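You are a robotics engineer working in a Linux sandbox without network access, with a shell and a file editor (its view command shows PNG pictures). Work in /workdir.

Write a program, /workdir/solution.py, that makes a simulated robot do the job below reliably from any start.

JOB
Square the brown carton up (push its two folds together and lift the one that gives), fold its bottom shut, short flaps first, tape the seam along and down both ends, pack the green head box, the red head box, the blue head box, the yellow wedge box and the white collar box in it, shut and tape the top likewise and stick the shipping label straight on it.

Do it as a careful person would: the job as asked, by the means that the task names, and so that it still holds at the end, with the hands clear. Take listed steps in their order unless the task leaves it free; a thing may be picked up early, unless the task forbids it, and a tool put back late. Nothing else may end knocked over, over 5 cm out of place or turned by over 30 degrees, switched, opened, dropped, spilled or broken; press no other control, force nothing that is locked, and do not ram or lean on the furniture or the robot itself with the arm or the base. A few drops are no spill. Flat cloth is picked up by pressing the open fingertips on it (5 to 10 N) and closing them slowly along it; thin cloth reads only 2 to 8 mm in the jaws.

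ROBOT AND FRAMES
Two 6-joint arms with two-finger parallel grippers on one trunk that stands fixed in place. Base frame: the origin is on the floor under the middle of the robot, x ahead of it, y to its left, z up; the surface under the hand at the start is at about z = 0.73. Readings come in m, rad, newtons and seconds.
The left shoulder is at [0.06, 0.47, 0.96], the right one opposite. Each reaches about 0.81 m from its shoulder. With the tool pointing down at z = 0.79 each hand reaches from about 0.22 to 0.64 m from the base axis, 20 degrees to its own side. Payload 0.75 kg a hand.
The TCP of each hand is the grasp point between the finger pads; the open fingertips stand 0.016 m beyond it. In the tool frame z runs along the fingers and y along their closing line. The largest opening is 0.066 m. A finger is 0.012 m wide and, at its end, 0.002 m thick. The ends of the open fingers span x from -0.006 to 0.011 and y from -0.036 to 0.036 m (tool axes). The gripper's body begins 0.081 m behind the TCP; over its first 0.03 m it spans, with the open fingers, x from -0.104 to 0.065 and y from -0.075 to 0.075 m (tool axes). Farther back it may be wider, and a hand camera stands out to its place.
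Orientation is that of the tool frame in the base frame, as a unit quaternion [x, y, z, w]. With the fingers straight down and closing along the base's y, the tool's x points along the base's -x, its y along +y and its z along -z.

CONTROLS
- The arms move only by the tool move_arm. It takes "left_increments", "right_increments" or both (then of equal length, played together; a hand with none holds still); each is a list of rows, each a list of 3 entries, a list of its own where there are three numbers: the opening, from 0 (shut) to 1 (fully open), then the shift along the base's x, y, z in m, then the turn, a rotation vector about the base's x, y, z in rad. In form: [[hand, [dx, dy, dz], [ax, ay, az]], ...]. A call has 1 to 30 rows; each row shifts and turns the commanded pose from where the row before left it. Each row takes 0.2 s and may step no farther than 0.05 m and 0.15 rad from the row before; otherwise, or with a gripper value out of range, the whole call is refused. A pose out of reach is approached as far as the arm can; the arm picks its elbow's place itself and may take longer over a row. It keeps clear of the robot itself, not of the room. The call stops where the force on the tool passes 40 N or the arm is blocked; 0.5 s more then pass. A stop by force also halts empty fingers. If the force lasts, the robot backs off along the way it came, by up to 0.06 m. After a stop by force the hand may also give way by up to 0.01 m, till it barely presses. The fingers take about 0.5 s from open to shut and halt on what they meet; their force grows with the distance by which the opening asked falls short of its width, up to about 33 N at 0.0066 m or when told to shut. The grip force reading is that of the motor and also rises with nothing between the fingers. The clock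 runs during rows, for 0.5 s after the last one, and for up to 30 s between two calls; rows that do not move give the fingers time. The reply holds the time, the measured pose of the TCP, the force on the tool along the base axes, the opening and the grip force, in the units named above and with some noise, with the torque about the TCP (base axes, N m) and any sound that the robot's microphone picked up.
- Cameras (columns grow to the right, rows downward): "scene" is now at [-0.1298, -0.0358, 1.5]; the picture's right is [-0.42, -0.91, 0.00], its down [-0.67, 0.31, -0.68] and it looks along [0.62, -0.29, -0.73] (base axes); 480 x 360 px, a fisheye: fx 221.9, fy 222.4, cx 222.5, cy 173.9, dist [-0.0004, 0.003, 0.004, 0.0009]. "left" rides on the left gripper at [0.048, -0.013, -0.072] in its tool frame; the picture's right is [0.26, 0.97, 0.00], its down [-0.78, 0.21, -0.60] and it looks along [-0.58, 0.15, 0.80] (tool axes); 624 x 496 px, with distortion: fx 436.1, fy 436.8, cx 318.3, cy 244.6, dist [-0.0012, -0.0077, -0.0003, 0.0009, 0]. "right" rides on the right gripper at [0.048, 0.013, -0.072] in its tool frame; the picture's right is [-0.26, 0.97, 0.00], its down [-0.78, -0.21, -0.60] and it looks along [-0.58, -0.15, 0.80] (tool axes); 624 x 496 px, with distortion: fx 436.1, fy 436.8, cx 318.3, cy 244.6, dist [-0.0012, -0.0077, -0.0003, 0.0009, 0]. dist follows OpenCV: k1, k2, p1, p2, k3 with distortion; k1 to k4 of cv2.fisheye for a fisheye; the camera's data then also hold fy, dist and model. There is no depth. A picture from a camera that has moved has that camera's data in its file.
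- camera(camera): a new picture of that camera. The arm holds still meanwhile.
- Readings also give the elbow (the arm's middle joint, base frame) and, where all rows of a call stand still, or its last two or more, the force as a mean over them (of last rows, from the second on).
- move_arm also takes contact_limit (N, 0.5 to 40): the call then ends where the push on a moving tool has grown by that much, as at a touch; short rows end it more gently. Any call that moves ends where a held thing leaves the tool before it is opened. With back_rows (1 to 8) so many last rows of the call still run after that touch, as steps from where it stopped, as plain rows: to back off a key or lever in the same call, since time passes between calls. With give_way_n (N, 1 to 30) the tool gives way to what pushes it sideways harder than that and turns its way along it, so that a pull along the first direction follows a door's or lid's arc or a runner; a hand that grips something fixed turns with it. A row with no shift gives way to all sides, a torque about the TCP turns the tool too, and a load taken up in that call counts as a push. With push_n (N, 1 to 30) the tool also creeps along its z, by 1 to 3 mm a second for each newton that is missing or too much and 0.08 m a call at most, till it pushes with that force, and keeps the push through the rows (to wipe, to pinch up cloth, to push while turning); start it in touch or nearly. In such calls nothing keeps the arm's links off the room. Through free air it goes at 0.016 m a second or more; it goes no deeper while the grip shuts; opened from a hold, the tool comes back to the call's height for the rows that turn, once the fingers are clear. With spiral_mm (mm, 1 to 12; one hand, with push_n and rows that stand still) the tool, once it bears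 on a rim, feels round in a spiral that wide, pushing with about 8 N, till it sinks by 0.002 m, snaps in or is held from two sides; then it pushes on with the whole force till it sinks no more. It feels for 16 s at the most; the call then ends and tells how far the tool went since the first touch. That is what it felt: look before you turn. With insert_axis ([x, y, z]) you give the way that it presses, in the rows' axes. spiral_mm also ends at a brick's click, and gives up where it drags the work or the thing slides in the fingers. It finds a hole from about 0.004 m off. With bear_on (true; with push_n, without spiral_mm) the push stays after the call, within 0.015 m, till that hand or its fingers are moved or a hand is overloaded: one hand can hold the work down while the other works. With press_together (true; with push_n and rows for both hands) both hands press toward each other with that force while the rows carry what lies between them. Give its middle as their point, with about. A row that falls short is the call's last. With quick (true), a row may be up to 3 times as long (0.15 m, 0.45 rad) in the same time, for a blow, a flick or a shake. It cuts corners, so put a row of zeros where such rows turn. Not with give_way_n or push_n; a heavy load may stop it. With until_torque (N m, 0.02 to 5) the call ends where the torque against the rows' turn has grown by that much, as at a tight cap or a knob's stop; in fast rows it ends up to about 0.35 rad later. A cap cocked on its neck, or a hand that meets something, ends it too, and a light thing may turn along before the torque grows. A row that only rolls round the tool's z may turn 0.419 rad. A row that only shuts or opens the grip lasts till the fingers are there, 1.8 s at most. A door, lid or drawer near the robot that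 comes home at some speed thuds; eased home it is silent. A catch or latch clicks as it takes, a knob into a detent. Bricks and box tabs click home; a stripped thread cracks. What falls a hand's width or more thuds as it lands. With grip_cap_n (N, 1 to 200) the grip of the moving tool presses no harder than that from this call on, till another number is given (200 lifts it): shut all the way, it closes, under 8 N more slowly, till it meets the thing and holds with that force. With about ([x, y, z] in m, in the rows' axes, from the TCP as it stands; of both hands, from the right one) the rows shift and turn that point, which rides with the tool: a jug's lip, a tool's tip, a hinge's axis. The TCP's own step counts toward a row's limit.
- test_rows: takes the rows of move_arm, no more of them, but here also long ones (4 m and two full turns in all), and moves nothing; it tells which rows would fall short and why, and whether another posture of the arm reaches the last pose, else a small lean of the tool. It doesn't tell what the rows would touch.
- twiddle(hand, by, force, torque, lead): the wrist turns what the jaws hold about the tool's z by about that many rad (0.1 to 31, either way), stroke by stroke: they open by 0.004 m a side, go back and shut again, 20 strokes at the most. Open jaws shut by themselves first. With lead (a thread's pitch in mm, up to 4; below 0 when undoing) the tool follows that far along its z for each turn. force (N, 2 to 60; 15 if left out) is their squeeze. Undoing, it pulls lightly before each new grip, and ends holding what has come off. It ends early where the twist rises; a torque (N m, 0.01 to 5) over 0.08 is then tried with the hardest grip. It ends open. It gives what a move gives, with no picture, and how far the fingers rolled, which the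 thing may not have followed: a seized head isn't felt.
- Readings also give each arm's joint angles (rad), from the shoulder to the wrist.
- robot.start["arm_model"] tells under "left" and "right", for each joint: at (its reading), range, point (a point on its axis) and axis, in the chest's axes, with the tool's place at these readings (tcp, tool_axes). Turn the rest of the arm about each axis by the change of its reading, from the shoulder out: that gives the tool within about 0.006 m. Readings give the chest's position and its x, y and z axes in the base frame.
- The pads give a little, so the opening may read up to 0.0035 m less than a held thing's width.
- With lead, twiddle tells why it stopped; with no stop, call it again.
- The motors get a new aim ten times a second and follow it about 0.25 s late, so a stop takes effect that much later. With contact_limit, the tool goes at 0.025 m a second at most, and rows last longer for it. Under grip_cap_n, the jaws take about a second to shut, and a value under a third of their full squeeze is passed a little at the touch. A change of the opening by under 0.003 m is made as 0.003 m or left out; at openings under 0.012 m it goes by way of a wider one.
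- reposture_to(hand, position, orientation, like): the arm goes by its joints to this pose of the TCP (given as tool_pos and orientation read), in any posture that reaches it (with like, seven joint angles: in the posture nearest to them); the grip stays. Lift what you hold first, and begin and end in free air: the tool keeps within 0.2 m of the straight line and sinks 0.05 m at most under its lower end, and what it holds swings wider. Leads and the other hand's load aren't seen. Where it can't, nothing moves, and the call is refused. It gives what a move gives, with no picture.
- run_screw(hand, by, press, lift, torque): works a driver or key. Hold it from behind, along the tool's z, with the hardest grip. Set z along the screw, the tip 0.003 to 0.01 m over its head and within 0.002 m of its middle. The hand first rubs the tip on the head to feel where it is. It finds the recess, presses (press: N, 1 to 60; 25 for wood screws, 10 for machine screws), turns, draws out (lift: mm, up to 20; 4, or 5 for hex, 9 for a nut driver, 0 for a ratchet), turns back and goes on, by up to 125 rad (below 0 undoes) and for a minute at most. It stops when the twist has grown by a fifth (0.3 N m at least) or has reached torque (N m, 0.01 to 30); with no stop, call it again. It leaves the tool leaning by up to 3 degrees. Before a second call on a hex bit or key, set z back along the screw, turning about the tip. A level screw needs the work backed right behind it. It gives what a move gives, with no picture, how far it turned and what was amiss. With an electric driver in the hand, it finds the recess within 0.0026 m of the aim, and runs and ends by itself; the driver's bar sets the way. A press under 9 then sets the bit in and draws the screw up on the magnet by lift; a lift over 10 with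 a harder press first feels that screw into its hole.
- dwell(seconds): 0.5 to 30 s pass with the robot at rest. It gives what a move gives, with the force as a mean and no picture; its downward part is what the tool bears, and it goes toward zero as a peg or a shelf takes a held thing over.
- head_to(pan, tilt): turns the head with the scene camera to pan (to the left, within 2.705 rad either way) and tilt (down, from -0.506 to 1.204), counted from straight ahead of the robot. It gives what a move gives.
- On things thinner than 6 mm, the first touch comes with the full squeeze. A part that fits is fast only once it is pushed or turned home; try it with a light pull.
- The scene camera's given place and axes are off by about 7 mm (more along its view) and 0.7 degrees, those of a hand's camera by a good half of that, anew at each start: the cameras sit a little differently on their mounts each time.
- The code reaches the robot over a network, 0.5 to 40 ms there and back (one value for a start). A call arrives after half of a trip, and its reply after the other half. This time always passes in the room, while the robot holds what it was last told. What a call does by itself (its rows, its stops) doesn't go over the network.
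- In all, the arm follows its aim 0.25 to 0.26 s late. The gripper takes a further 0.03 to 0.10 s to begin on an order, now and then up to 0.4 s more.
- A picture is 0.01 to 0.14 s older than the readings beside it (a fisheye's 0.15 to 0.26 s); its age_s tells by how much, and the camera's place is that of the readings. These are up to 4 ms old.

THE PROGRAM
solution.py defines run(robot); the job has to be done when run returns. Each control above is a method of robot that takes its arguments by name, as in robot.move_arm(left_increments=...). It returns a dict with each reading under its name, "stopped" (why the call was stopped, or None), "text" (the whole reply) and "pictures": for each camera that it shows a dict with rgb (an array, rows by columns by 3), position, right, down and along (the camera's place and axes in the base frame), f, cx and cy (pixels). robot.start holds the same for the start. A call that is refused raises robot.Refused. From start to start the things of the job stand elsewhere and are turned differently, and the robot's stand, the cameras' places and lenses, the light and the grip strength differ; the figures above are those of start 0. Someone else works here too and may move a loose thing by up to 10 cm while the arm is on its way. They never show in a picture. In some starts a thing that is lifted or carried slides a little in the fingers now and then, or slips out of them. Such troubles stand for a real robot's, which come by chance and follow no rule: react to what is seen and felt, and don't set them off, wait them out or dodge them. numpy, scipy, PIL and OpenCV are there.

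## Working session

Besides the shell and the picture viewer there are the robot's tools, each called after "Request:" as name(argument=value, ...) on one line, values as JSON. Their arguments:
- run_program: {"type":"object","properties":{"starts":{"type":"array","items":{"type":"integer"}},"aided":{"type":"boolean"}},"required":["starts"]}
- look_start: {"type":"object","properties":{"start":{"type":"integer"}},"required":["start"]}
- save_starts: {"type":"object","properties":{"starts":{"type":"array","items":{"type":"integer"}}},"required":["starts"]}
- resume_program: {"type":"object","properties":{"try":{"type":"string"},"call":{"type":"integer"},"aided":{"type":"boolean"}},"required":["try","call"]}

Start 0 reads:
time_s: 0.0
left_tool_pos: [0.3373, 0.1064, 0.985]
left_orientation: [0.002, 1.0, 0.01, -0.005]
left_wrist_force: [-0.1, 0.1, 0.6]
left_torque: [0.0, -0.01, 0.02]
left_width: 0.066
left_grip_force: 0.0
left_joint angles: [0.92, 0.368, 0.0, 1.318, -0.002, 1.478, 0.916]
left_elbow: [0.159, 0.3401, 1.2192]
right_tool_pos: [0.3066, -0.1762, 1.0627]
right_orientation: [-0.002, 1.0, -0.007, -0.007]
right_wrist_force: [-0.3, 0.2, -0.2]
right_torque: [-0.01, 0.02, 0.0]
right_width: 0.066
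right_grip_force: 0.2
right_joint angles: [0.871, 0.096, 0.0, 1.445, 0.003, 1.623, 0.867]
right_elbow: [0.116, -0.4027, 1.2531]
chest position: [-0.0001, 0.0001, 0.9598]
chest axes: [[1.0, -0.0002, 0.0], [0.0002, 1.0, 0.0], [0.0, 0.0, 1.0]]
head pan, tilt: [-0.435, 0.824]
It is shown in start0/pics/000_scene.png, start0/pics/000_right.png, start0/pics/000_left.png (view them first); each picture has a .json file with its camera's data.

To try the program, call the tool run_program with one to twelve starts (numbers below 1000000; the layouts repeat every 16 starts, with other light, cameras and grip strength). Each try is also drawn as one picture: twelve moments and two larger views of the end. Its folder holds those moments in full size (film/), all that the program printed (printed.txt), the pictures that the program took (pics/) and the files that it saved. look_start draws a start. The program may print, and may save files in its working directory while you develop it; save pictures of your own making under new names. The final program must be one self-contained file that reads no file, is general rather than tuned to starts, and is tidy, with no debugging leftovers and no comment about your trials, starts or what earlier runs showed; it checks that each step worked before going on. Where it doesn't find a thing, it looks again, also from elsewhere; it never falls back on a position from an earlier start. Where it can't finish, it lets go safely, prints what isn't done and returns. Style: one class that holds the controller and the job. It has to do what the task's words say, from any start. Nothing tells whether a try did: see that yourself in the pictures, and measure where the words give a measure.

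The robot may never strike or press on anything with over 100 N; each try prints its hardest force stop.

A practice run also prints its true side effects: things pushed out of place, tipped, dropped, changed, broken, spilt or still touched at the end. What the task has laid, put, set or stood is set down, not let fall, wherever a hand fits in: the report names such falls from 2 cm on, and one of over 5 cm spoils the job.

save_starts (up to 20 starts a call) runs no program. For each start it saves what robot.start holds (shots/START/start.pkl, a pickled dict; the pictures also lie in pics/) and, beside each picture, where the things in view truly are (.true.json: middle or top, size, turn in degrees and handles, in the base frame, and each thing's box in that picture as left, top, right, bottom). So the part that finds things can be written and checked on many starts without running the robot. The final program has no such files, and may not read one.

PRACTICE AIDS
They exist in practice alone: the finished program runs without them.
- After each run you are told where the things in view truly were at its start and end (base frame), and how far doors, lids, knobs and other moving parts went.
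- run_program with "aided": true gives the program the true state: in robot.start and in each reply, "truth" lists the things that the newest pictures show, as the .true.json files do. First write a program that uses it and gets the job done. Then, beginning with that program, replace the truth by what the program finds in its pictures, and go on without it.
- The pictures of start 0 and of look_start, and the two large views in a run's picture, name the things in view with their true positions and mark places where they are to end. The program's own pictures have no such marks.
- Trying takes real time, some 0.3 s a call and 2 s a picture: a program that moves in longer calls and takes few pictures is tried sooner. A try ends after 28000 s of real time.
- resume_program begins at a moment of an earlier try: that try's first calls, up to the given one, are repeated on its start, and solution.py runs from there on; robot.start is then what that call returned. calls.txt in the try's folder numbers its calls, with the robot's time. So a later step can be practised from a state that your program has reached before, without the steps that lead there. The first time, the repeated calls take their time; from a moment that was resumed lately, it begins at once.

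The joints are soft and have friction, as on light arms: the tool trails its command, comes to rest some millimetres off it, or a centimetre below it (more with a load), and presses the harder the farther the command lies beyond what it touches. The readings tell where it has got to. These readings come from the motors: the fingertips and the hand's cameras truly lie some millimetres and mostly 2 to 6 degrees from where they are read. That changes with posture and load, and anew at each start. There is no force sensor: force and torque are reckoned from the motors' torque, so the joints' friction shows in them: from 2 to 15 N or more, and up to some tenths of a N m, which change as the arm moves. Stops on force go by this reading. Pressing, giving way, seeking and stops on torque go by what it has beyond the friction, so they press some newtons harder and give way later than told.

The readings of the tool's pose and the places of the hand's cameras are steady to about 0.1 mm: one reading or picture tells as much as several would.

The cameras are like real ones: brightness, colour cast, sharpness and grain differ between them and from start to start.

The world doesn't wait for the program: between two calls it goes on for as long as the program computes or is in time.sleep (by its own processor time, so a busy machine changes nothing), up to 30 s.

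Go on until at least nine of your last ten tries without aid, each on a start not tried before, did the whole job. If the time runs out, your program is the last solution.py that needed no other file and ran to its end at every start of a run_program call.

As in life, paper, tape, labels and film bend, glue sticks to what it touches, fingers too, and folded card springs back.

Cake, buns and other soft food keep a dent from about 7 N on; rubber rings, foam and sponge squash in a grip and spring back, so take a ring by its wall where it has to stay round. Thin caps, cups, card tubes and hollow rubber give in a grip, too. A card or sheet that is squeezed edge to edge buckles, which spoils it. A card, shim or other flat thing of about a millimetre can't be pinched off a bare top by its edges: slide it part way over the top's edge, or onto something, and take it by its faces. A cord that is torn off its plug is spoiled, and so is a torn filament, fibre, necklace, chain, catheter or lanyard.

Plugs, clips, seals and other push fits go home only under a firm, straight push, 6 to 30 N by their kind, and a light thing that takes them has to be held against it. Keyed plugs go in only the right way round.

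```bash
cd /workdir; ls -laR . | head -50; nproc; free -g; python3 -c "import cv2, numpy, scipy; print(cv2.__version__, numpy.__version__, scipy.__version__)"; python3 --version; cat start0/pics/*.json
```

```text
.:
total 16
drwxr-xr-x  4 agent agent 4096 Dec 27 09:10 .
drwxr-xr-x 22 root  root  4096 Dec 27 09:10 ..
drwxr-xr-x  2 agent agent 4096 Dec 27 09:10 pics
drwxr-xr-x  3 agent agent 4096 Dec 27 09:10 start0

./pics:
total 8
drwxr-xr-x 2 agent agent 4096 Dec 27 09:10 .
drwxr-xr-x 4 agent agent 4096 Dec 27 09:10 ..

./start0:
total 12
drwxr-xr-x 3 agent agent 4096 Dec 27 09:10 .
drwxr-xr-x 4 agent agent 4096 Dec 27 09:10 ..
drwxr-xr-x 2 agent agent 4096 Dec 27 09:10 pics

./start0/pics:
total 1000
drwxr-xr-x 2 agent agent   4096 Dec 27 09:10 .
drwxr-xr-x 3 agent agent   4096 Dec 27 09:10 ..
-rw-r--r-- 1 agent agent    277 Jan  1  1970 000_left.json
-rw-r--r-- 1 agent agent 436102 Jan  1  1970 000_left.png
-rw-r--r-- 1 agent agent    279 Jan  1  1970 000_right.json
-rw-r--r-- 1 agent agent 339239 Jan  1  1970 000_right.png
-rw-r--r-- 1 agent agent    272 Jan  1  1970 000_scene.json
-rw-r--r-- 1 agent agent 221774 Jan  1  1970 000_scene.png
2
               total        used        free      shared  buff/cache   available
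Mem:               3           0           3           0           0           3
Swap:              0           0           0
4.12.0 2.3.5 1.16.1
Python 3.13.15
{"position": [0.2894, 0.0928, 1.0565], "right": [-0.2524, 0.9673, 0.0227], "down": [0.7832, 0.1905, 0.592], "along": [0.5683, 0.1672, -0.8057], "f": 436.1, "cx": 318.3, "cy": 244.6, "fy": 436.8, "dist": [-0.0012, -0.0077, -0.0003, 0.0009, 0], "model": "radial", "age_s": 0.042}{"position": [0.2595, -0.1625, 1.1346], "right": [0.2532, 0.9672, -0.0158], "down": [0.7853, -0.196, 0.5873], "along": [0.565, -0.1612, -0.8092], "f": 436.1, "cx": 318.3, "cy": 244.6, "fy": 436.8, "dist": [-0.0012, -0.0077, -0.0003, 0.0009, 0], "model": "radial", "age_s": 0.028}{"position": [-0.1298, -0.0358, 1.5], "right": [-0.4209, -0.9071, 0.0], "down": [-0.6652, 0.3086, -0.6799], "along": [0.6168, -0.2861, -0.7333], "f": 221.9, "cx": 222.5, "cy": 173.9, "fy": 222.4, "dist": [-0.0004, 0.003, 0.004, 0.0009], "model": "fisheye", "age_s": 0.261}
```

View /workdir/start0/pics/000_scene.png

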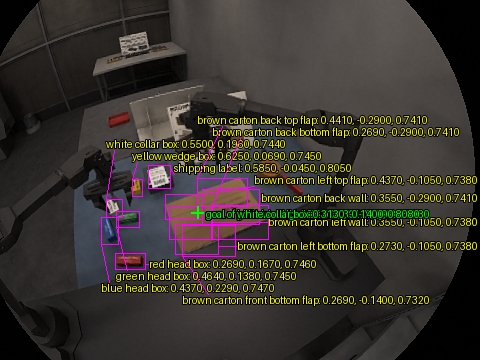

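View /workdir/start0/pics/000_right.png

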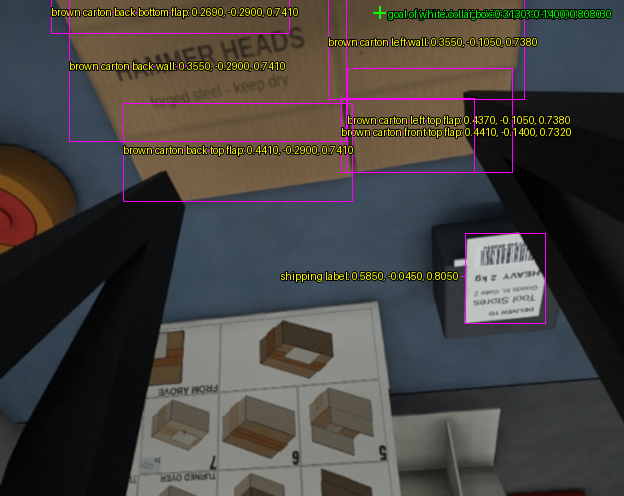

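View /workdir/start0/pics/000_left.png

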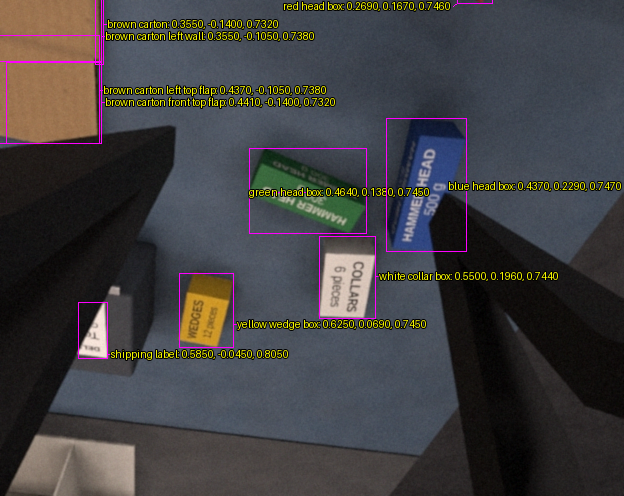

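Request:
save_starts(starts=[0,1,2,3,4,5,6,7,8,9,10,11,12,13,14,15])

```text
shots/0: start.pkl, pics/000_scene.true.json, pics/000_right.true.json, pics/000_left.true.json
shots/1: start.pkl, pics/000_scene.true.json, pics/000_right.true.json, pics/000_left.true.json
shots/2: start.pkl, pics/000_scene.true.json, pics/000_right.true.json, pics/000_left.true.json
shots/3: start.pkl, pics/000_scene.true.json, pics/000_right.true.json, pics/000_left.true.json
shots/4: start.pkl, pics/000_scene.true.json, pics/000_right.true.json, pics/000_left.true.json
shots/5: start.pkl, pics/000_scene.true.json, pics/000_right.true.json, pics/000_left.true.json
shots/6: start.pkl, pics/000_scene.true.json, pics/000_right.true.json, pics/000_left.true.json
shots/7: start.pkl, pics/000_scene.true.json, pics/000_right.true.json, pics/000_left.true.json
shots/8: start.pkl, pics/000_scene.true.json, pics/000_right.true.json, pics/000_left.true.json
shots/9: start.pkl, pics/000_scene.true.json, pics/000_right.true.json, pics/000_left.true.json
shots/10: start.pkl, pics/000_scene.true.json, pics/000_right.true.json, pics/000_left.true.json
shots/11: start.pkl, pics/000_scene.true.json, pics/000_right.true.json, pics/000_left.true.json
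shots/12: start.pkl, pics/000_scene.true.json, pics/000_right.true.json, pics/000_left.true.json
shots/13: start.pkl, pics/000_scene.true.json, pics/000_right.true.json, pics/000_left.true.json
shots/14: start.pkl, pics/000_scene.true.json, pics/000_right.true.json, pics/000_left.true.json
shots/15: start.pkl, pics/000_scene.true.json, pics/000_right.true.json, pics/000_left.true.json
```

Request:
look_start(start=1)

```text
time_s: 0.0
left_tool_pos: [0.3333, 0.1191, 1.0093]
left_orientation: [0.002, 1.0, 0.008, -0.007]
left_wrist_force: [-0.1, -1.0, 0.7]
left_torque: [-0.01, -0.01, 0.0]
left_width: 0.0659
left_grip_force: 0.1
left_joint angles: [0.909, 0.314, 0.0, 1.314, 0.002, 1.534, 0.904]
left_elbow: [0.1522, 0.3519, 1.227]
right_tool_pos: [0.3746, -0.183, 1.0002]
right_orientation: [-0.002, 1.0, -0.008, -0.008]
right_wrist_force: [-0.2, -0.2, -0.9]
right_torque: [-0.05, 0.01, 0.01]
right_width: 0.0659
right_grip_force: 0.1
right_joint angles: [0.74, 0.253, 0.0, 1.438, 0.0, 1.475, 0.735]
right_elbow: [0.158, -0.3809, 1.236]
chest position: [-0.0001, -0.0, 0.9599]
chest axes: [[1.0, -0.0002, 0.0], [0.0002, 1.0, 0.0], [0.0, 0.0, 1.0]]
head pan, tilt: [-0.103, 0.714]
pictures: runs/002_start1/pics/000_scene.png, runs/002_start1/pics/000_right.png, runs/002_start1/pics/000_left.png
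```

```bash
cd /workdir; cat shots/0/pics/000_scene.true.json; echo; python3 -c "
import pickle
s=pickle.load(open('shots/0/start.pkl','rb'))
for k,v in s.items():
    if k=='pictures':
        for c,p in v.items(): print(c,{a:(b if a!='rgb' else b.shape) for a,b in p.items()})
    else: print(k,repr(v))
"
```

```text
{"time_s": 0.0, "things": [{"name": "brown carton", "centre": [0.355, -0.14, 0.732], "size": [0.22, 0.096, 0.004], "yaw": -90.0, "tilt": 0, "foot_top_z": [0.73, 0.733]}, {"name": "green head box", "centre": [0.464, 0.138, 0.745], "size": [0.092, 0.03, 0.03], "yaw": -101.0, "tilt": 0, "foot_top_z": [0.73, 0.76], "box": [116, 211, 139, 227]}, {"name": "brown carton inside", "top": [0.313, -0.14, 0.808], "size": [0.208, 0.138], "yaw": -90.0}, {"name": "red head box", "centre": [0.269, 0.167, 0.746], "size": [0.098, 0.033, 0.033], "yaw": -108.0, "tilt": 0, "foot_top_z": [0.73, 0.763], "box": [115, 253, 145, 269]}, {"name": "blue head box", "centre": [0.437, 0.229, 0.747], "size": [0.104, 0.035, 0.035], "yaw": -171.0, "tilt": 0, "foot_top_z": [0.73, 0.765], "box": [101, 217, 118, 244]}, {"name": "yellow wedge box", "centre": [0.625, 0.069, 0.745], "size": [0.07, 0.04, 0.03], "yaw": 177.0, "tilt": 0, "foot_top_z": [0.73, 0.76], "box": [132, 179, 142, 196]}, {"name": "white collar box", "centre": [0.55, 0.196, 0.744], "size": [0.08, 0.045, 0.028], "yaw": 10.0, "tilt": 0, "foot_top_z": [0.73, 0.758], "box": [106, 199, 122, 217]}, {"name": "shipping label", "centre": [0.585, -0.045, 0.805], "size": [0.076, 0.114, 0.0], "yaw": -90.0, "tilt": 0, "foot_top_z": [0.804, 0.806], "box": [148, 165, 170, 188]}, {"name": "brown carton left wall", "centre": [0.355, -0.105, 0.738], "moves": "turns", "axis": [-1.0, 0.0, 0.0], "pivot": [0.355, -0.18, 0.739], "now": 2.0, "shut_open":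 [90.0, 0.0], "box": [169, 206, 211, 239]}, {"name": "brown carton left bottom flap", "centre": [0.273, -0.105, 0.738], "handles": [[0.243, -0.129, 0.739]], "moves": "turns", "axis": [0.0, -1.0, 0.03], "pivot": [0.311, -0.105, 0.738], "now": 0.0, "shut_open": [90.0, 0.0], "box": [175, 224, 218, 254]}, {"name": "brown carton front bottom flap", "centre": [0.269, -0.14, 0.732], "handles": [[0.239, -0.104, 0.732]], "moves": "turns", "axis": [0.0, 1.0, 0.0], "pivot": [0.307, -0.14, 0.732], "now": 0.0, "shut_open": [90.0, 0.0], "box": [182, 225, 235, 256]}, {"name": "brown carton left top flap", "centre": [0.437, -0.105, 0.738], "handles": [[0.467, -0.105, 0.738]], "moves": "turns", "axis": [0.0, 1.0, -0.03], "pivot": [0.399, -0.105, 0.738], "now": 0.0, "shut_open": [90.0, 0.0], "box": [165, 194, 202, 219]}, {"name": "brown carton back bottom flap", "centre": [0.269, -0.29, 0.741], "handles": [[0.239, -0.326, 0.741]], "moves": "turns", "axis": [0.0, -1.0, 0.0], "pivot": [0.307, -0.29, 0.741], "now": 0.0, "shut_open": [90.0, 0.0], "box": [212, 205, 268, 239]}, {"name": "brown carton back wall", "centre": [0.355, -0.29, 0.741], "moves": "turns", "axis": [-1.0, 0.0, 0.0], "pivot": [0.355, -0.4, 0.739], "now": 178.0, "shut_open": [90.0, 0.0], "box": [202, 189, 259, 224]}, {"name": "brown carton front top flap", "centre": [0.441, -0.14, 0.732], "handles": [[0.471, -0.14, 0.732]], "moves": "turns", "axis": [0.0, -1.0, 0.0], "pivot": [0.403, -0.14, 0.732], "now": 0.0, "shut_open": [90.0, 0.0]}, {"name": "brown carton back top flap", "centre": [0.441, -0.29, 0.741], "handles": [[0.471, -0.29, 0.741]], "moves": "turns", "axis": [0.0, 1.0, 0.0], "pivot": [0.403, -0.29, 0.741], "now": 0.0, "shut_open": [90.0, 0.0], "box": [197, 178, 247, 206]}]}
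stopped None
text 'time_s: 0.0\nleft_tool_pos: [0.3373, 0.1064, 0.985]\nleft_orientation: [0.002, 1.0, 0.01, -0.005]\nleft_wrist_force: [-0.1, 0.1, 0.6]\nleft_torque: [0.0, -0.01, 0.02]\nleft_width: 0.066\nleft_grip_force: 0.0\nleft_joint angles: [0.92, 0.368, 0.0, 1.318, -0.002, 1.478, 0.916]\nleft_elbow: [0.159, 0.3401, 1.2192]\nright_tool_pos: [0.3066, -0.1762, 1.0627]\nright_orientation: [-0.002, 1.0, -0.007, -0.007]\nright_wrist_force: [-0.3, 0.2, -0.2]\nright_torque: [-0.01, 0.02, 0.0]\nright_width: 0.066\nright_grip_force: 0.2\nright_joint angles: [0.871, 0.096, 0.0, 1.445, 0.003, 1.623, 0.867]\nright_elbow: [0.116, -0.4027, 1.2531]\nchest position: [-0.0001, 0.0001, 0.9598]\nchest axes: [[1.0, -0.0002, 0.0], [0.0002, 1.0, 0.0], [0.0, 0.0, 1.0]]\nhead pan, tilt: [-0.435, 0.824]'
time_s 0.0
left_tool_pos [0.3373, 0.1064, 0.985]
left_orientation [0.002, 1.0, 0.01, -0.005]
left_wrist_force [-0.1, 0.1, 0.6]
left_torque [0.0, -0.01, 0.02]
left_width 0.066
left_grip_force 0.0
left_joint angles [0.92, 0.368, 0.0, 1.318, -0.002, 1.478, 0.916]
left_elbow [0.159, 0.3401, 1.2192]
right_tool_pos [0.3066, -0.1762, 1.0627]
right_orientation [-0.002, 1.0, -0.007, -0.007]
right_wrist_force [-0.3, 0.2, -0.2]
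right_torque [-0.01, 0.02, 0.0]
right_width 0.066
right_grip_force 0.2
right_joint angles [0.871, 0.096, 0.0, 1.445, 0.003, 1.623, 0.867]
right_elbow [0.116, -0.4027, 1.2531]
chest position [-0.0001, 0.0001, 0.9598]
chest axes [[1.0, -0.0002, 0.0], [0.0002, 1.0, 0.0], [0.0, 0.0, 1.0]]
head pan, tilt [-0.435, 0.824]
scene {'position': array([-0.1298, -0.0358,  1.5   ]), 'right': array([-0.4209, -0.9071,  0.    ]), 'down': array([-0.6652,  0.3086, -0.6799]), 'along': array([ 0.6168, -0.2861, -0.7333]), 'f': 221.9, 'cx': 222.5, 'cy': 173.9, 'fy': 222.4, 'dist': array([-0.0004,  0.003 ,  0.004 ,  0.0009]), 'model': 'fisheye', 'age_s': 0.261, 'rgb': (360, 480, 3)}
right {'position': array([ 0.2595, -0.1625,  1.1346]), 'right': array([ 0.2532,  0.9672, -0.0158]), 'down': array([ 0.7853, -0.196 ,  0.5873]), 'along': array([ 0.565 , -0.1612, -0.8092]), 'f': 436.1, 'cx': 318.3, 'cy': 244.6, 'fy': 436.8, 'dist': array([-0.0012, -0.0077, -0.0003,  0.0009,  0.    ]), 'model': 'radial', 'age_s': 0.028, 'rgb': (496, 624, 3)}
left {'position': array([0.2894, 0.0928, 1.0565]), 'right': array([-0.2524,  0.9673,  0.0227]), 'down': array([0.7832, 0.1905, 0.592 ]), 'along': array([ 0.5683,  0.1672, -0.8057]), 'f': 436.1, 'cx': 318.3, 'cy': 244.6, 'fy': 436.8, 'dist': array([-0.0012, -0.0077, -0.0003,  0.0009,  0.    ]), 'model': 'radial', 'age_s': 0.042, 'rgb': (496, 624, 3)}
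arm_model {'left': {'at': [0.92014, 0.36757, 0.0, 1.3172, -0.00192, 1.47899, 0.91682], 'range': [[-3.05433, 3.05433], [-1.81514, 1.22173], [0.0, 0.0], [0.03491, 3.10669], [-3.05433, 3.05433], [-1.8326, 2.19911], [-3.05433, 3.05433]], 'point': [[0.06, 0.47, -0.0481], [0.06, 0.47, 0.0], [0.06, 0.47, 0.0], [0.1589, 0.34, 0.2586], [0.2793, 0.1819, 0.2358], [0.3395, 0.1029, 0.2245], [0.3382, 0.1048, 0.1197]], 'axis': [[0.0, 0.0, -1.0], [0.7957, 0.6057, 0.0], [0.0, 0.0, 0.0], [0.7957, 0.6057, 0.0], [-0.6018, 0.7905, 0.1137], [0.7958, 0.6055, 0.0019], [0.0119, -0.0188, 0.9998]], 'slides': [False, False, False, False, False, False, False], 'tcp': [0.3372, 0.1066, 0.0248], 'tool_axes': [[-0.9999, 0.0027, 0.0112], [0.0029, 0.9998, 0.0187], [-0.0111, 0.0188, -0.9998]]}, 'right': {'at': [0.87092, 0.09512, 0.0, 1.44461, 0.00297, 1.62246, 0.86656], 'range': [[-3.05433, 3.05433], [-1.81514, 1.22173], [0.0, 0.0], [0.03491, 3.10669], [-3.05433, 3.05433], [-1.8326, 2.19911], [-3.05433, 3.05433]], 'point': [[0.06, -0.47, -0.048], [0.06, -0.47, 0.0], [0.06, -0.47, 0.0], [0.1165, -0.4029, 0.293], [0.2453, -0.2499, 0.2992], [0.3097, -0.1735, 0.3023], [0.3081, -0.1749, 0.1976]], 'axis': [[0.0, 0.0, 1.0], [-0.7649, 0.6441, 0.0], [0.0, 0.0, 0.0], [-0.7649, 0.6441, 0.0], [0.6438, 0.7646, 0.031], [-0.765, 0.644, 0.0029], [-0.0155, -0.0139, -0.9998]], 'slides': [False, False, False, False, False, False, False], 'tcp': [0.3067, -0.1763, 0.1026], 'tool_axes': [[-0.9999, -0.0036, 0.0148], [-0.0038, 0.9999, -0.0139], [-0.0147, -0.0139, -0.9998]]}}
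```

View /workdir/runs/002_start1/pics/000_scene.png

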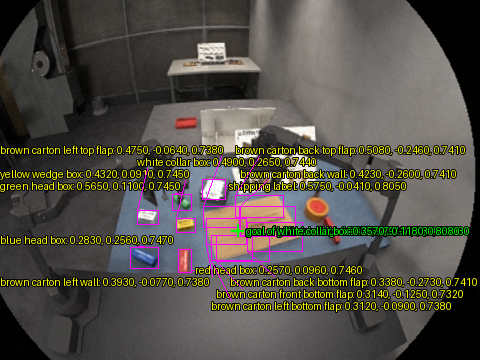

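```bash
cd /workdir; mkdir -p tmp; cat > tools_view.py <<'E'
import pickle, numpy as np, cv2
ims=[]
for i in range(16):
    s=pickle.load(open(f'shots/{i}/start.pkl','rb'))
    ims.append(s['pictures']['scene']['rgb'][:,:,::-1])
for k in range(4):
    a=ims[4*k:4*k+4]
    a=[cv2.resize(x[100:330,50:420],None,fx=2.4,fy=2.4,interpolation=cv2.INTER_CUBIC) for x in a]
    cv2.imwrite(f'tmp/scene{k}.png',np.vstack([np.hstack(a[:2]),np.hstack(a[2:])]))
ims=[]
for i in range(16):
    s=pickle.load(open(f'shots/{i}/start.pkl','rb'))
    ims.append(s['pictures']['right']['rgb'][::-1,::-1,::-1])
for k in range(2):
    a=ims[8*k:8*k+8]
    cv2.imwrite(f'tmp/right{k}.png',cv2.resize(np.vstack([np.hstack(a[:4]),np.hstack(a[4:])]),None,fx=.8,fy=.8,interpolation=cv2.INTER_AREA))
E
python3 tools_view.py
python3 - <<'E'
import json,glob
for i in range(16):
    T={}
    for c in ['scene','left','right']:
        for t in json.load(open(f'/workdir/shots/{i}/pics/000_{c}.true.json'))['things']:
            T[t['name']]=t
    print(i,[(n[:12],t.get('centre',t.get('top')),t['size'],t['yaw']) for n,t in T.items() if 'size' in t])
    print([n for n in T if 'size' not in T[n]])
E
```

```text
0 [('brown carton', [0.355, -0.14, 0.732], [0.22, 0.096, 0.004], -90.0), ('green head b', [0.464, 0.138, 0.745], [0.092, 0.03, 0.03], -101.0), ('brown carton', [0.313, -0.14, 0.808], [0.208, 0.138], -90.0), ('red head box', [0.269, 0.167, 0.746], [0.098, 0.033, 0.033], -108.0), ('blue head bo', [0.437, 0.229, 0.747], [0.104, 0.035, 0.035], -171.0), ('yellow wedge', [0.625, 0.069, 0.745], [0.07, 0.04, 0.03], 177.0), ('white collar', [0.55, 0.196, 0.744], [0.08, 0.045, 0.028], 10.0), ('shipping lab', [0.585, -0.045, 0.805], [0.076, 0.114, 0.0], -90.0)]
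['brown carton left wall', 'brown carton left bottom flap', 'brown carton front bottom flap', 'brown carton left top flap', 'brown carton back bottom flap', 'brown carton back wall', 'brown carton front top flap', 'brown carton back top flap']
1 [('brown carton', [0.399, -0.112, 0.732], [0.22, 0.096, 0.004], -81.0), ('green head b', [0.565, 0.11, 0.745], [0.092, 0.03, 0.03], -137.0), ('brown carton', [0.357, -0.118, 0.808], [0.208, 0.138], -81.0), ('red head box', [0.257, 0.096, 0.746], [0.098, 0.033, 0.033], 177.0), ('blue head bo', [0.283, 0.256, 0.747], [0.104, 0.035, 0.035], -116.0), ('yellow wedge', [0.432, 0.091, 0.745], [0.07, 0.04, 0.03], -81.0), ('white collar', [0.49, 0.265, 0.744], [0.08, 0.045, 0.028], -105.0), ('shipping lab', [0.575, -0.041, 0.805], [0.076, 0.114, 0.0], -110.0)]
['brown carton back wall', 'brown carton back bottom flap', 'brown carton front bottom flap', 'brown carton left wall', 'brown carton left bottom flap', 'brown carton back top flap', 'brown carton front top flap', 'brown carton left top flap']
2 [('green head b', [0.277, -0.02, 0.745], [0.092, 0.03, 0.03], -10.0), ('brown carton', [0.318, -0.19, 0.808], [0.208, 0.138], -106.0), ('red head box', [0.249, 0.096, 0.746], [0.098, 0.033, 0.033], 74.0), ('blue head bo', [0.425, 0.232, 0.747], [0.104, 0.035, 0.035], 42.0), ('yellow wedge', [0.349, 0.128, 0.745], [0.07, 0.04, 0.03], 24.0), ('white collar', [0.393, 0.036, 0.744], [0.08, 0.045, 0.028], -47.0), ('shipping lab', [0.579, -0.057, 0.805], [0.076, 0.114, 0.0], -120.0), ('label feeder', [0.601, -0.071, 0.767], [0.12, 0.118, 0.075], -120.0)]
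['brown carton left wall', 'brown carton left top flap', 'brown carton left bottom flap', 'brown carton front top flap', 'brown carton front bottom flap', 'brown carton back wall', 'brown carton back top flap', 'brown carton back bottom flap']
3 [('brown carton', [0.301, -0.178, 0.732], [0.22, 0.096, 0.004], -97.0), ('green head b', [0.254, 0.004, 0.745], [0.092, 0.03, 0.03], 74.0), ('brown carton', [0.259, -0.173, 0.808], [0.208, 0.138], -97.0), ('red head box', [0.273, 0.137, 0.746], [0.098, 0.033, 0.033], 47.0), ('blue head bo', [0.414, 0.128, 0.747], [0.104, 0.035, 0.035], 111.0), ('yellow wedge', [0.505, 0.055, 0.745], [0.07, 0.04, 0.03], 75.0), ('white collar', [0.543, 0.177, 0.744], [0.08, 0.045, 0.028], -119.0), ('shipping lab', [0.575, -0.07, 0.805], [0.076, 0.114, 0.0], -121.0), ('carton leafl', [0.734, -0.436, 0.863], [0.42, 0.193, 0.265], -92.0), ('label feeder', [0.597, -0.084, 0.767], [0.12, 0.118, 0.075], -121.0)]
['brown carton back top flap', 'brown carton front top flap', 'brown carton back wall', 'brown carton left top flap', 'brown carton left wall', 'brown carton back bottom flap']
4 [('brown carton', [0.398, -0.289, 0.732], [0.22, 0.096, 0.004], -117.0), ('green head b', [0.53, 0.081, 0.745], [0.092, 0.03, 0.03], -59.0), ('brown carton', [0.361, -0.27, 0.808], [0.208, 0.138], -117.0), ('red head box', [0.414, 0.121, 0.746], [0.098, 0.033, 0.033], -84.0), ('blue head bo', [0.274, -0.026, 0.747], [0.104, 0.035, 0.035], 46.0), ('yellow wedge', [0.453, -0.068, 0.745], [0.07, 0.04, 0.03], 75.0), ('white collar', [0.43, 0.236, 0.744], [0.08, 0.045, 0.028], 114.0), ('shipping lab', [0.58, -0.177, 0.805], [0.076, 0.114, 0.0], -99.0)]
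['brown carton left wall', 'brown carton left bottom flap', 'brown carton front bottom flap', 'brown carton left top flap', 'brown carton front top flap', 'brown carton back wall', 'brown carton back bottom flap', 'brown carton back top flap']
5 [('brown carton', [0.325, -0.204, 0.732], [0.22, 0.096, 0.004], -66.0), ('green head b', [0.533, 0.154, 0.745], [0.092, 0.03, 0.03], -99.0), ('brown carton', [0.286, -0.221, 0.808], [0.208, 0.138], -66.0), ('red head box', [0.471, 0.058, 0.746], [0.098, 0.033, 0.033], -2.0), ('blue head bo', [0.446, 0.26, 0.747], [0.104, 0.035, 0.035], -57.0), ('yellow wedge', [0.343, 0.164, 0.745], [0.07, 0.04, 0.03], 123.0), ('white collar', [0.334, 0.063, 0.744], [0.08, 0.045, 0.028], 112.0), ('shipping lab', [0.587, -0.112, 0.805], [0.076, 0.114, 0.0], -70.0), ('label feeder', [0.611, -0.103, 0.767], [0.12, 0.118, 0.075], -70.0)]
['brown carton left wall', 'brown carton left top flap', 'brown carton front top flap', 'brown carton left bottom flap', 'brown carton back wall', 'brown carton back top flap', 'brown carton back bottom flap']
6 [('brown carton', [0.41, -0.281, 0.732], [0.22, 0.096, 0.004], -117.0), ('green head b', [0.397, -0.031, 0.745], [0.092, 0.03, 0.03], 93.0), ('brown carton', [0.373, -0.262, 0.808], [0.208, 0.138], -117.0), ('red head box', [0.267, -0.078, 0.746], [0.098, 0.033, 0.033], 22.0), ('blue head bo', [0.327, 0.14, 0.747], [0.104, 0.035, 0.035], -103.0), ('yellow wedge', [0.44, 0.062, 0.745], [0.07, 0.04, 0.03], 8.0), ('white collar', [0.475, 0.172, 0.744], [0.08, 0.045, 0.028], -130.0), ('shipping lab', [0.619, -0.128, 0.805], [0.076, 0.114, 0.0], -129.0)]
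['brown carton back top flap', 'brown carton back wall', 'brown carton front top flap', 'brown carton left top flap', 'brown carton left wall', 'brown carton back bottom flap', 'brown carton front bottom flap', 'brown carton left bottom flap']
7 [('brown carton', [0.413, -0.155, 0.732], [0.22, 0.096, 0.004], -78.0), ('green head b', [0.484, 0.267, 0.745], [0.092, 0.03, 0.03], 22.0), ('brown carton', [0.372, -0.164, 0.808], [0.208, 0.138], -78.0), ('red head box', [0.619, 0.153, 0.746], [0.098, 0.033, 0.033], -35.0), ('blue head bo', [0.327, 0.327, 0.747], [0.104, 0.035, 0.035], 151.0), ('yellow wedge', [0.335, 0.096, 0.745], [0.07, 0.04, 0.03], 102.0), ('white collar', [0.471, 0.087, 0.744], [0.08, 0.045, 0.028], 46.0), ('shipping lab', [0.59, -0.064, 0.805], [0.076, 0.114, 0.0], -79.0)]
['brown carton left wall', 'brown carton left bottom flap', 'brown carton front bottom flap', 'brown carton left top flap', 'brown carton front top flap', 'brown carton back wall', 'brown carton back bottom flap', 'brown carton back top flap']
8 [('brown carton', [0.402, -0.188, 0.732], [0.22, 0.096, 0.004], -89.0), ('green head b', [0.259, -0.036, 0.745], [0.092, 0.03, 0.03], -161.0), ('brown carton', [0.36, -0.188, 0.808], [0.208, 0.138], -89.0), ('red head box', [0.386, 0.082, 0.746], [0.098, 0.033, 0.033], 122.0), ('blue head bo', [0.439, -0.013, 0.747], [0.104, 0.035, 0.035], -169.0), ('yellow wedge', [0.369, 0.233, 0.745], [0.07, 0.04, 0.03], 162.0), ('white collar', [0.525, 0.169, 0.744], [0.08, 0.045, 0.028], -179.0), ('shipping lab', [0.553, -0.187, 0.805], [0.076, 0.114, 0.0], -88.0)]
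['brown carton left bottom flap', 'brown carton left wall', 'brown carton front bottom flap', 'brown carton left top flap', 'brown carton back bottom flap', 'brown carton back wall', 'brown carton front top flap', 'brown carton back top flap']
9 [('green head b', [0.407, 0.183, 0.745], [0.092, 0.03, 0.03], -96.0), ('brown carton', [0.263, -0.14, 0.808], [0.208, 0.138], -90.0), ('red head box', [0.252, 0.174, 0.746], [0.098, 0.033, 0.033], -108.0), ('blue head bo', [0.4, 0.28, 0.747], [0.104, 0.035, 0.035], 20.0), ('yellow wedge', [0.289, 0.032, 0.745], [0.07, 0.04, 0.03], -157.0), ('white collar', [0.554, 0.098, 0.744], [0.08, 0.045, 0.028], -82.0), ('shipping lab', [0.535, -0.045, 0.805], [0.076, 0.114, 0.0], -90.0), ('label feeder', [0.561, -0.045, 0.767], [0.12, 0.118, 0.075], -90.0)]
['brown carton left wall', 'brown carton left top flap', 'brown carton front top flap', 'brown carton left bottom flap', 'brown carton back wall', 'brown carton back top flap', 'brown carton back bottom flap']
10 [('brown carton', [0.394, -0.142, 0.732], [0.22, 0.096, 0.004], -110.0), ('green head b', [0.35, 0.132, 0.745], [0.092, 0.03, 0.03], 152.0), ('brown carton', [0.355, -0.127, 0.808], [0.208, 0.138], -110.0), ('red head box', [0.233, 0.079, 0.746], [0.098, 0.033, 0.033], 100.0), ('blue head bo', [0.433, 0.043, 0.747], [0.104, 0.035, 0.035], -9.0), ('yellow wedge', [0.398, 0.31, 0.745], [0.07, 0.04, 0.03], -114.0), ('white collar', [0.583, 0.162, 0.744], [0.08, 0.045, 0.028], -91.0), ('shipping lab', [0.571, -0.014, 0.805], [0.076, 0.114, 0.0], -126.0)]
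['brown carton left bottom flap', 'brown carton front bottom flap', 'brown carton left wall', 'brown carton back bottom flap', 'brown carton back wall', 'brown carton left top flap', 'brown carton front top flap', 'brown carton back top flap']
11 [('brown carton', [0.355, -0.19, 0.732], [0.22, 0.096, 0.004], -90.0), ('green head b', [0.271, 0.143, 0.745], [0.092, 0.03, 0.03], 64.0), ('brown carton', [0.313, -0.19, 0.808], [0.208, 0.138], -90.0), ('red head box', [0.396, 0.239, 0.746], [0.098, 0.033, 0.033], -152.0), ('blue head bo', [0.495, 0.184, 0.747], [0.104, 0.035, 0.035], -109.0), ('yellow wedge', [0.372, 0.081, 0.745], [0.07, 0.04, 0.03], 104.0), ('white collar', [0.49, 0.09, 0.744], [0.08, 0.045, 0.028], 6.0), ('shipping lab', [0.585, -0.095, 0.805], [0.076, 0.114, 0.0], -90.0)]
['brown carton left bottom flap', 'brown carton left wall', 'brown carton front bottom flap', 'brown carton left top flap', 'brown carton front top flap', 'brown carton back bottom flap', 'brown carton back wall', 'brown carton back top flap']
12 [('brown carton', [0.355, -0.14, 0.732], [0.22, 0.096, 0.004], -90.0), ('green head b', [0.278, 0.0, 0.745], [0.092, 0.03, 0.03], -12.0), ('brown carton', [0.313, -0.14, 0.808], [0.208, 0.138], -90.0), ('red head box', [0.368, 0.174, 0.746], [0.098, 0.033, 0.033], 99.0), ('blue head bo', [0.568, 0.139, 0.747], [0.104, 0.035, 0.035], 100.0), ('yellow wedge', [0.274, 0.204, 0.745], [0.07, 0.04, 0.03], 20.0), ('white collar', [0.412, 0.286, 0.744], [0.08, 0.045, 0.028], 45.0), ('shipping lab', [0.585, -0.045, 0.805], [0.076, 0.114, 0.0], -90.0)]
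['brown carton left wall', 'brown carton back wall', 'brown carton front top flap', 'brown carton left top flap', 'brown carton back top flap', 'brown carton front bottom flap', 'brown carton left bottom flap', 'brown carton back bottom flap']
13 [('brown carton', [0.355, -0.09, 0.732], [0.22, 0.096, 0.004], -90.0), ('green head b', [0.298, 0.166, 0.745], [0.092, 0.03, 0.03], -179.0), ('brown carton', [0.313, -0.09, 0.808], [0.208, 0.138], -90.0), ('red head box', [0.464, 0.11, 0.746], [0.098, 0.033, 0.033], -108.0), ('blue head bo', [0.433, 0.22, 0.747], [0.104, 0.035, 0.035], -165.0), ('yellow wedge', [0.577, 0.127, 0.745], [0.07, 0.04, 0.03], 81.0), ('white collar', [0.541, 0.269, 0.744], [0.08, 0.045, 0.028], 59.0), ('shipping lab', [0.585, 0.005, 0.805], [0.076, 0.114, 0.0], -90.0)]
['brown carton left wall', 'brown carton left bottom flap', 'brown carton front bottom flap', 'brown carton left top flap', 'brown carton front top flap', 'brown carton back wall', 'brown carton back bottom flap', 'brown carton back top flap']
14 [('brown carton', [0.38, -0.224, 0.732], [0.22, 0.096, 0.004], -92.0), ('green head b', [0.263, -0.078, 0.745], [0.092, 0.03, 0.03], -140.0), ('brown carton', [0.338, -0.223, 0.808], [0.208, 0.138], -92.0), ('red head box', [0.374, 0.037, 0.746], [0.098, 0.033, 0.033], -33.0), ('blue head bo', [0.284, 0.162, 0.747], [0.104, 0.035, 0.035], -77.0), ('yellow wedge', [0.55, -0.235, 0.745], [0.07, 0.04, 0.03], 149.0), ('white collar', [0.525, -0.018, 0.744], [0.08, 0.045, 0.028], -154.0), ('shipping lab', [0.624, -0.118, 0.805], [0.076, 0.114, 0.0], -89.0)]
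['brown carton back wall', 'brown carton back bottom flap', 'brown carton back top flap', 'brown carton front bottom flap', 'brown carton front top flap', 'brown carton left wall', 'brown carton left bottom flap', 'brown carton left top flap']
15 [('brown carton', [0.336, -0.104, 0.732], [0.22, 0.096, 0.004], -92.0), ('green head b', [0.388, 0.061, 0.745], [0.092, 0.03, 0.03], -172.0), ('brown carton', [0.294, -0.103, 0.808], [0.208, 0.138], -92.0), ('red head box', [0.276, 0.172, 0.746], [0.098, 0.033, 0.033], 170.0), ('blue head bo', [0.382, 0.269, 0.747], [0.104, 0.035, 0.035], -6.0), ('yellow wedge', [0.412, 0.146, 0.745], [0.07, 0.04, 0.03], 132.0), ('white collar', [0.524, -0.172, 0.744], [0.08, 0.045, 0.028], 42.0), ('shipping lab', [0.618, 0.074, 0.805], [0.076, 0.114, 0.0], -64.0), ('label feeder', [0.641, 0.085, 0.767], [0.12, 0.118, 0.075], -64.0)]
['brown carton left wall', 'brown carton left bottom flap', 'brown carton back wall', 'brown carton left top flap', 'brown carton front top flap', 'brown carton back bottom flap', 'brown carton back top flap']
```

View /workdir/tmp/scene0.png

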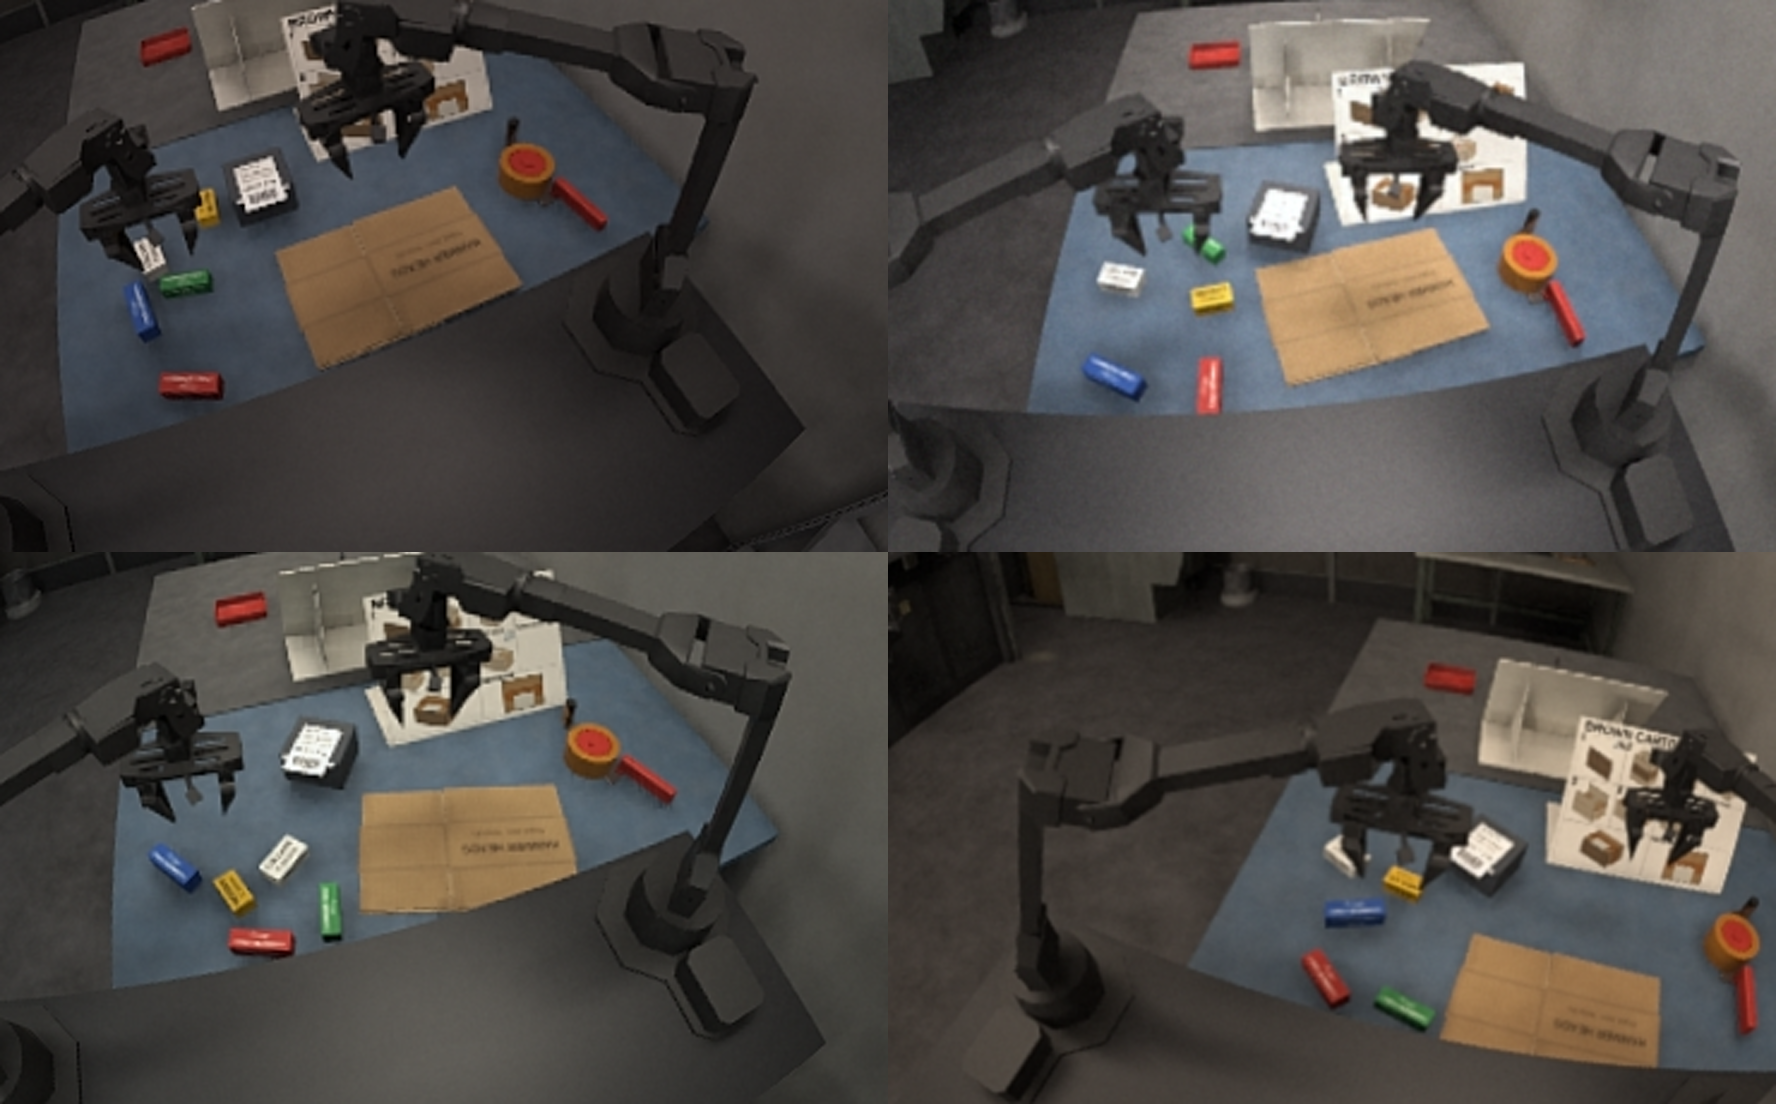

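View /workdir/tmp/right0.png

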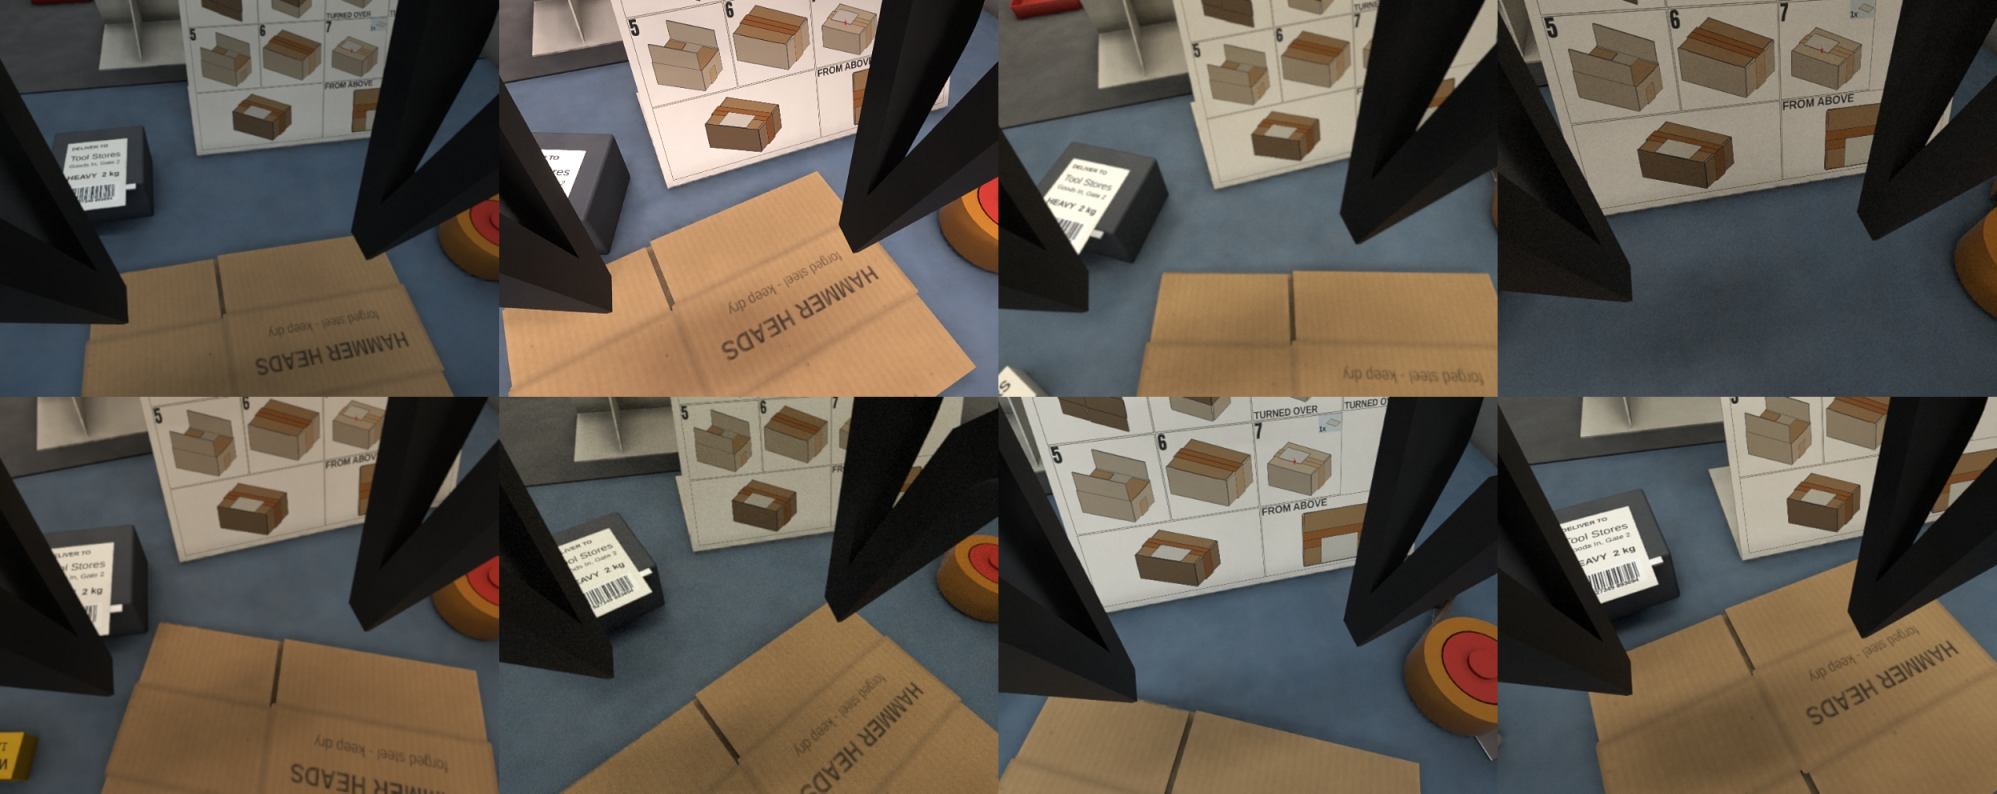

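```bash
cd /workdir; cat > solution.py <<'E'
import numpy as np, time, os
from scipy.spatial.transform import Rotation as Rot
def run(robot):
    print(os.getcwd(), os.listdir('.'))
    st={'r':robot.start}
    def pose(h):
        r=st['r']; return np.array(r[h+'_tool_pos']), Rot.from_quat(r[h+'_orientation'])
    def go(h,p,R,g=1.0):
        p0,R0=pose(h)
        d=np.array(p)-p0; a=(R*R0.inv()).as_rotvec()
        n=int(max(np.linalg.norm(d)/0.04,np.linalg.norm(a)/0.12))+1
        t=time.time()
        r=robot.move_arm(**{h+'_increments':[[g,list(d/n),list(a/n)]]*n})
        st['r']=r
        p1,R1=pose(h)
        print(h,'n',n,'err',np.round(p1-p,4),np.round((R1*R.inv()).as_rotvec(),3),r['stopped'],list(r['pictures']),round(time.time()-t,2))
        return r
    D=Rot.from_quat([0,1,0,0])
    def R(yaw,pitch=0): return Rot.from_euler('z',yaw,degrees=True)*Rot.from_euler('y',-pitch,degrees=True)*D
    r=go('right',[0.42,-0.36,0.98],R(0,35)); print(r['text'])
    t=time.time(); r=robot.camera(camera='right'); print(r['text'],r.keys(),time.time()-t)
    go('right',[0.42,-0.42,0.98],R(0,35)); robot.camera(camera='right')
    go('right',[0.42,-0.30,0.98],R(0,35)); robot.camera(camera='right')
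    go('right',[0.36,-0.50,0.95],R(0,-10)); robot.camera(camera='right')
    go('right',[0.40,-0.52,0.88],R(0,-15)); robot.camera(camera='right')
    go('right',[0.42,-0.42,0.88],R(-80,0)); robot.camera(camera='right')
    go('right',[0.42,-0.42,0.82],R(-80,20)); robot.camera(camera='right')
    go('right',[0.42,-0.42,0.95],R(0,0))
    go('left',[0.50,0.0,0.92],R(0,0)); robot.camera(camera='left')
    go('left',[0.46,0.0,0.84],R(0,20)); robot.camera(camera='left')
    go('left',[0.55,0.1,0.84],R(-60,10)); robot.camera(camera='left')
    r=robot.head_to(pan=-0.4,tilt=1.0); print(r['text'])
    robot.camera(camera='scene')
E
```

```text
(no output)
```

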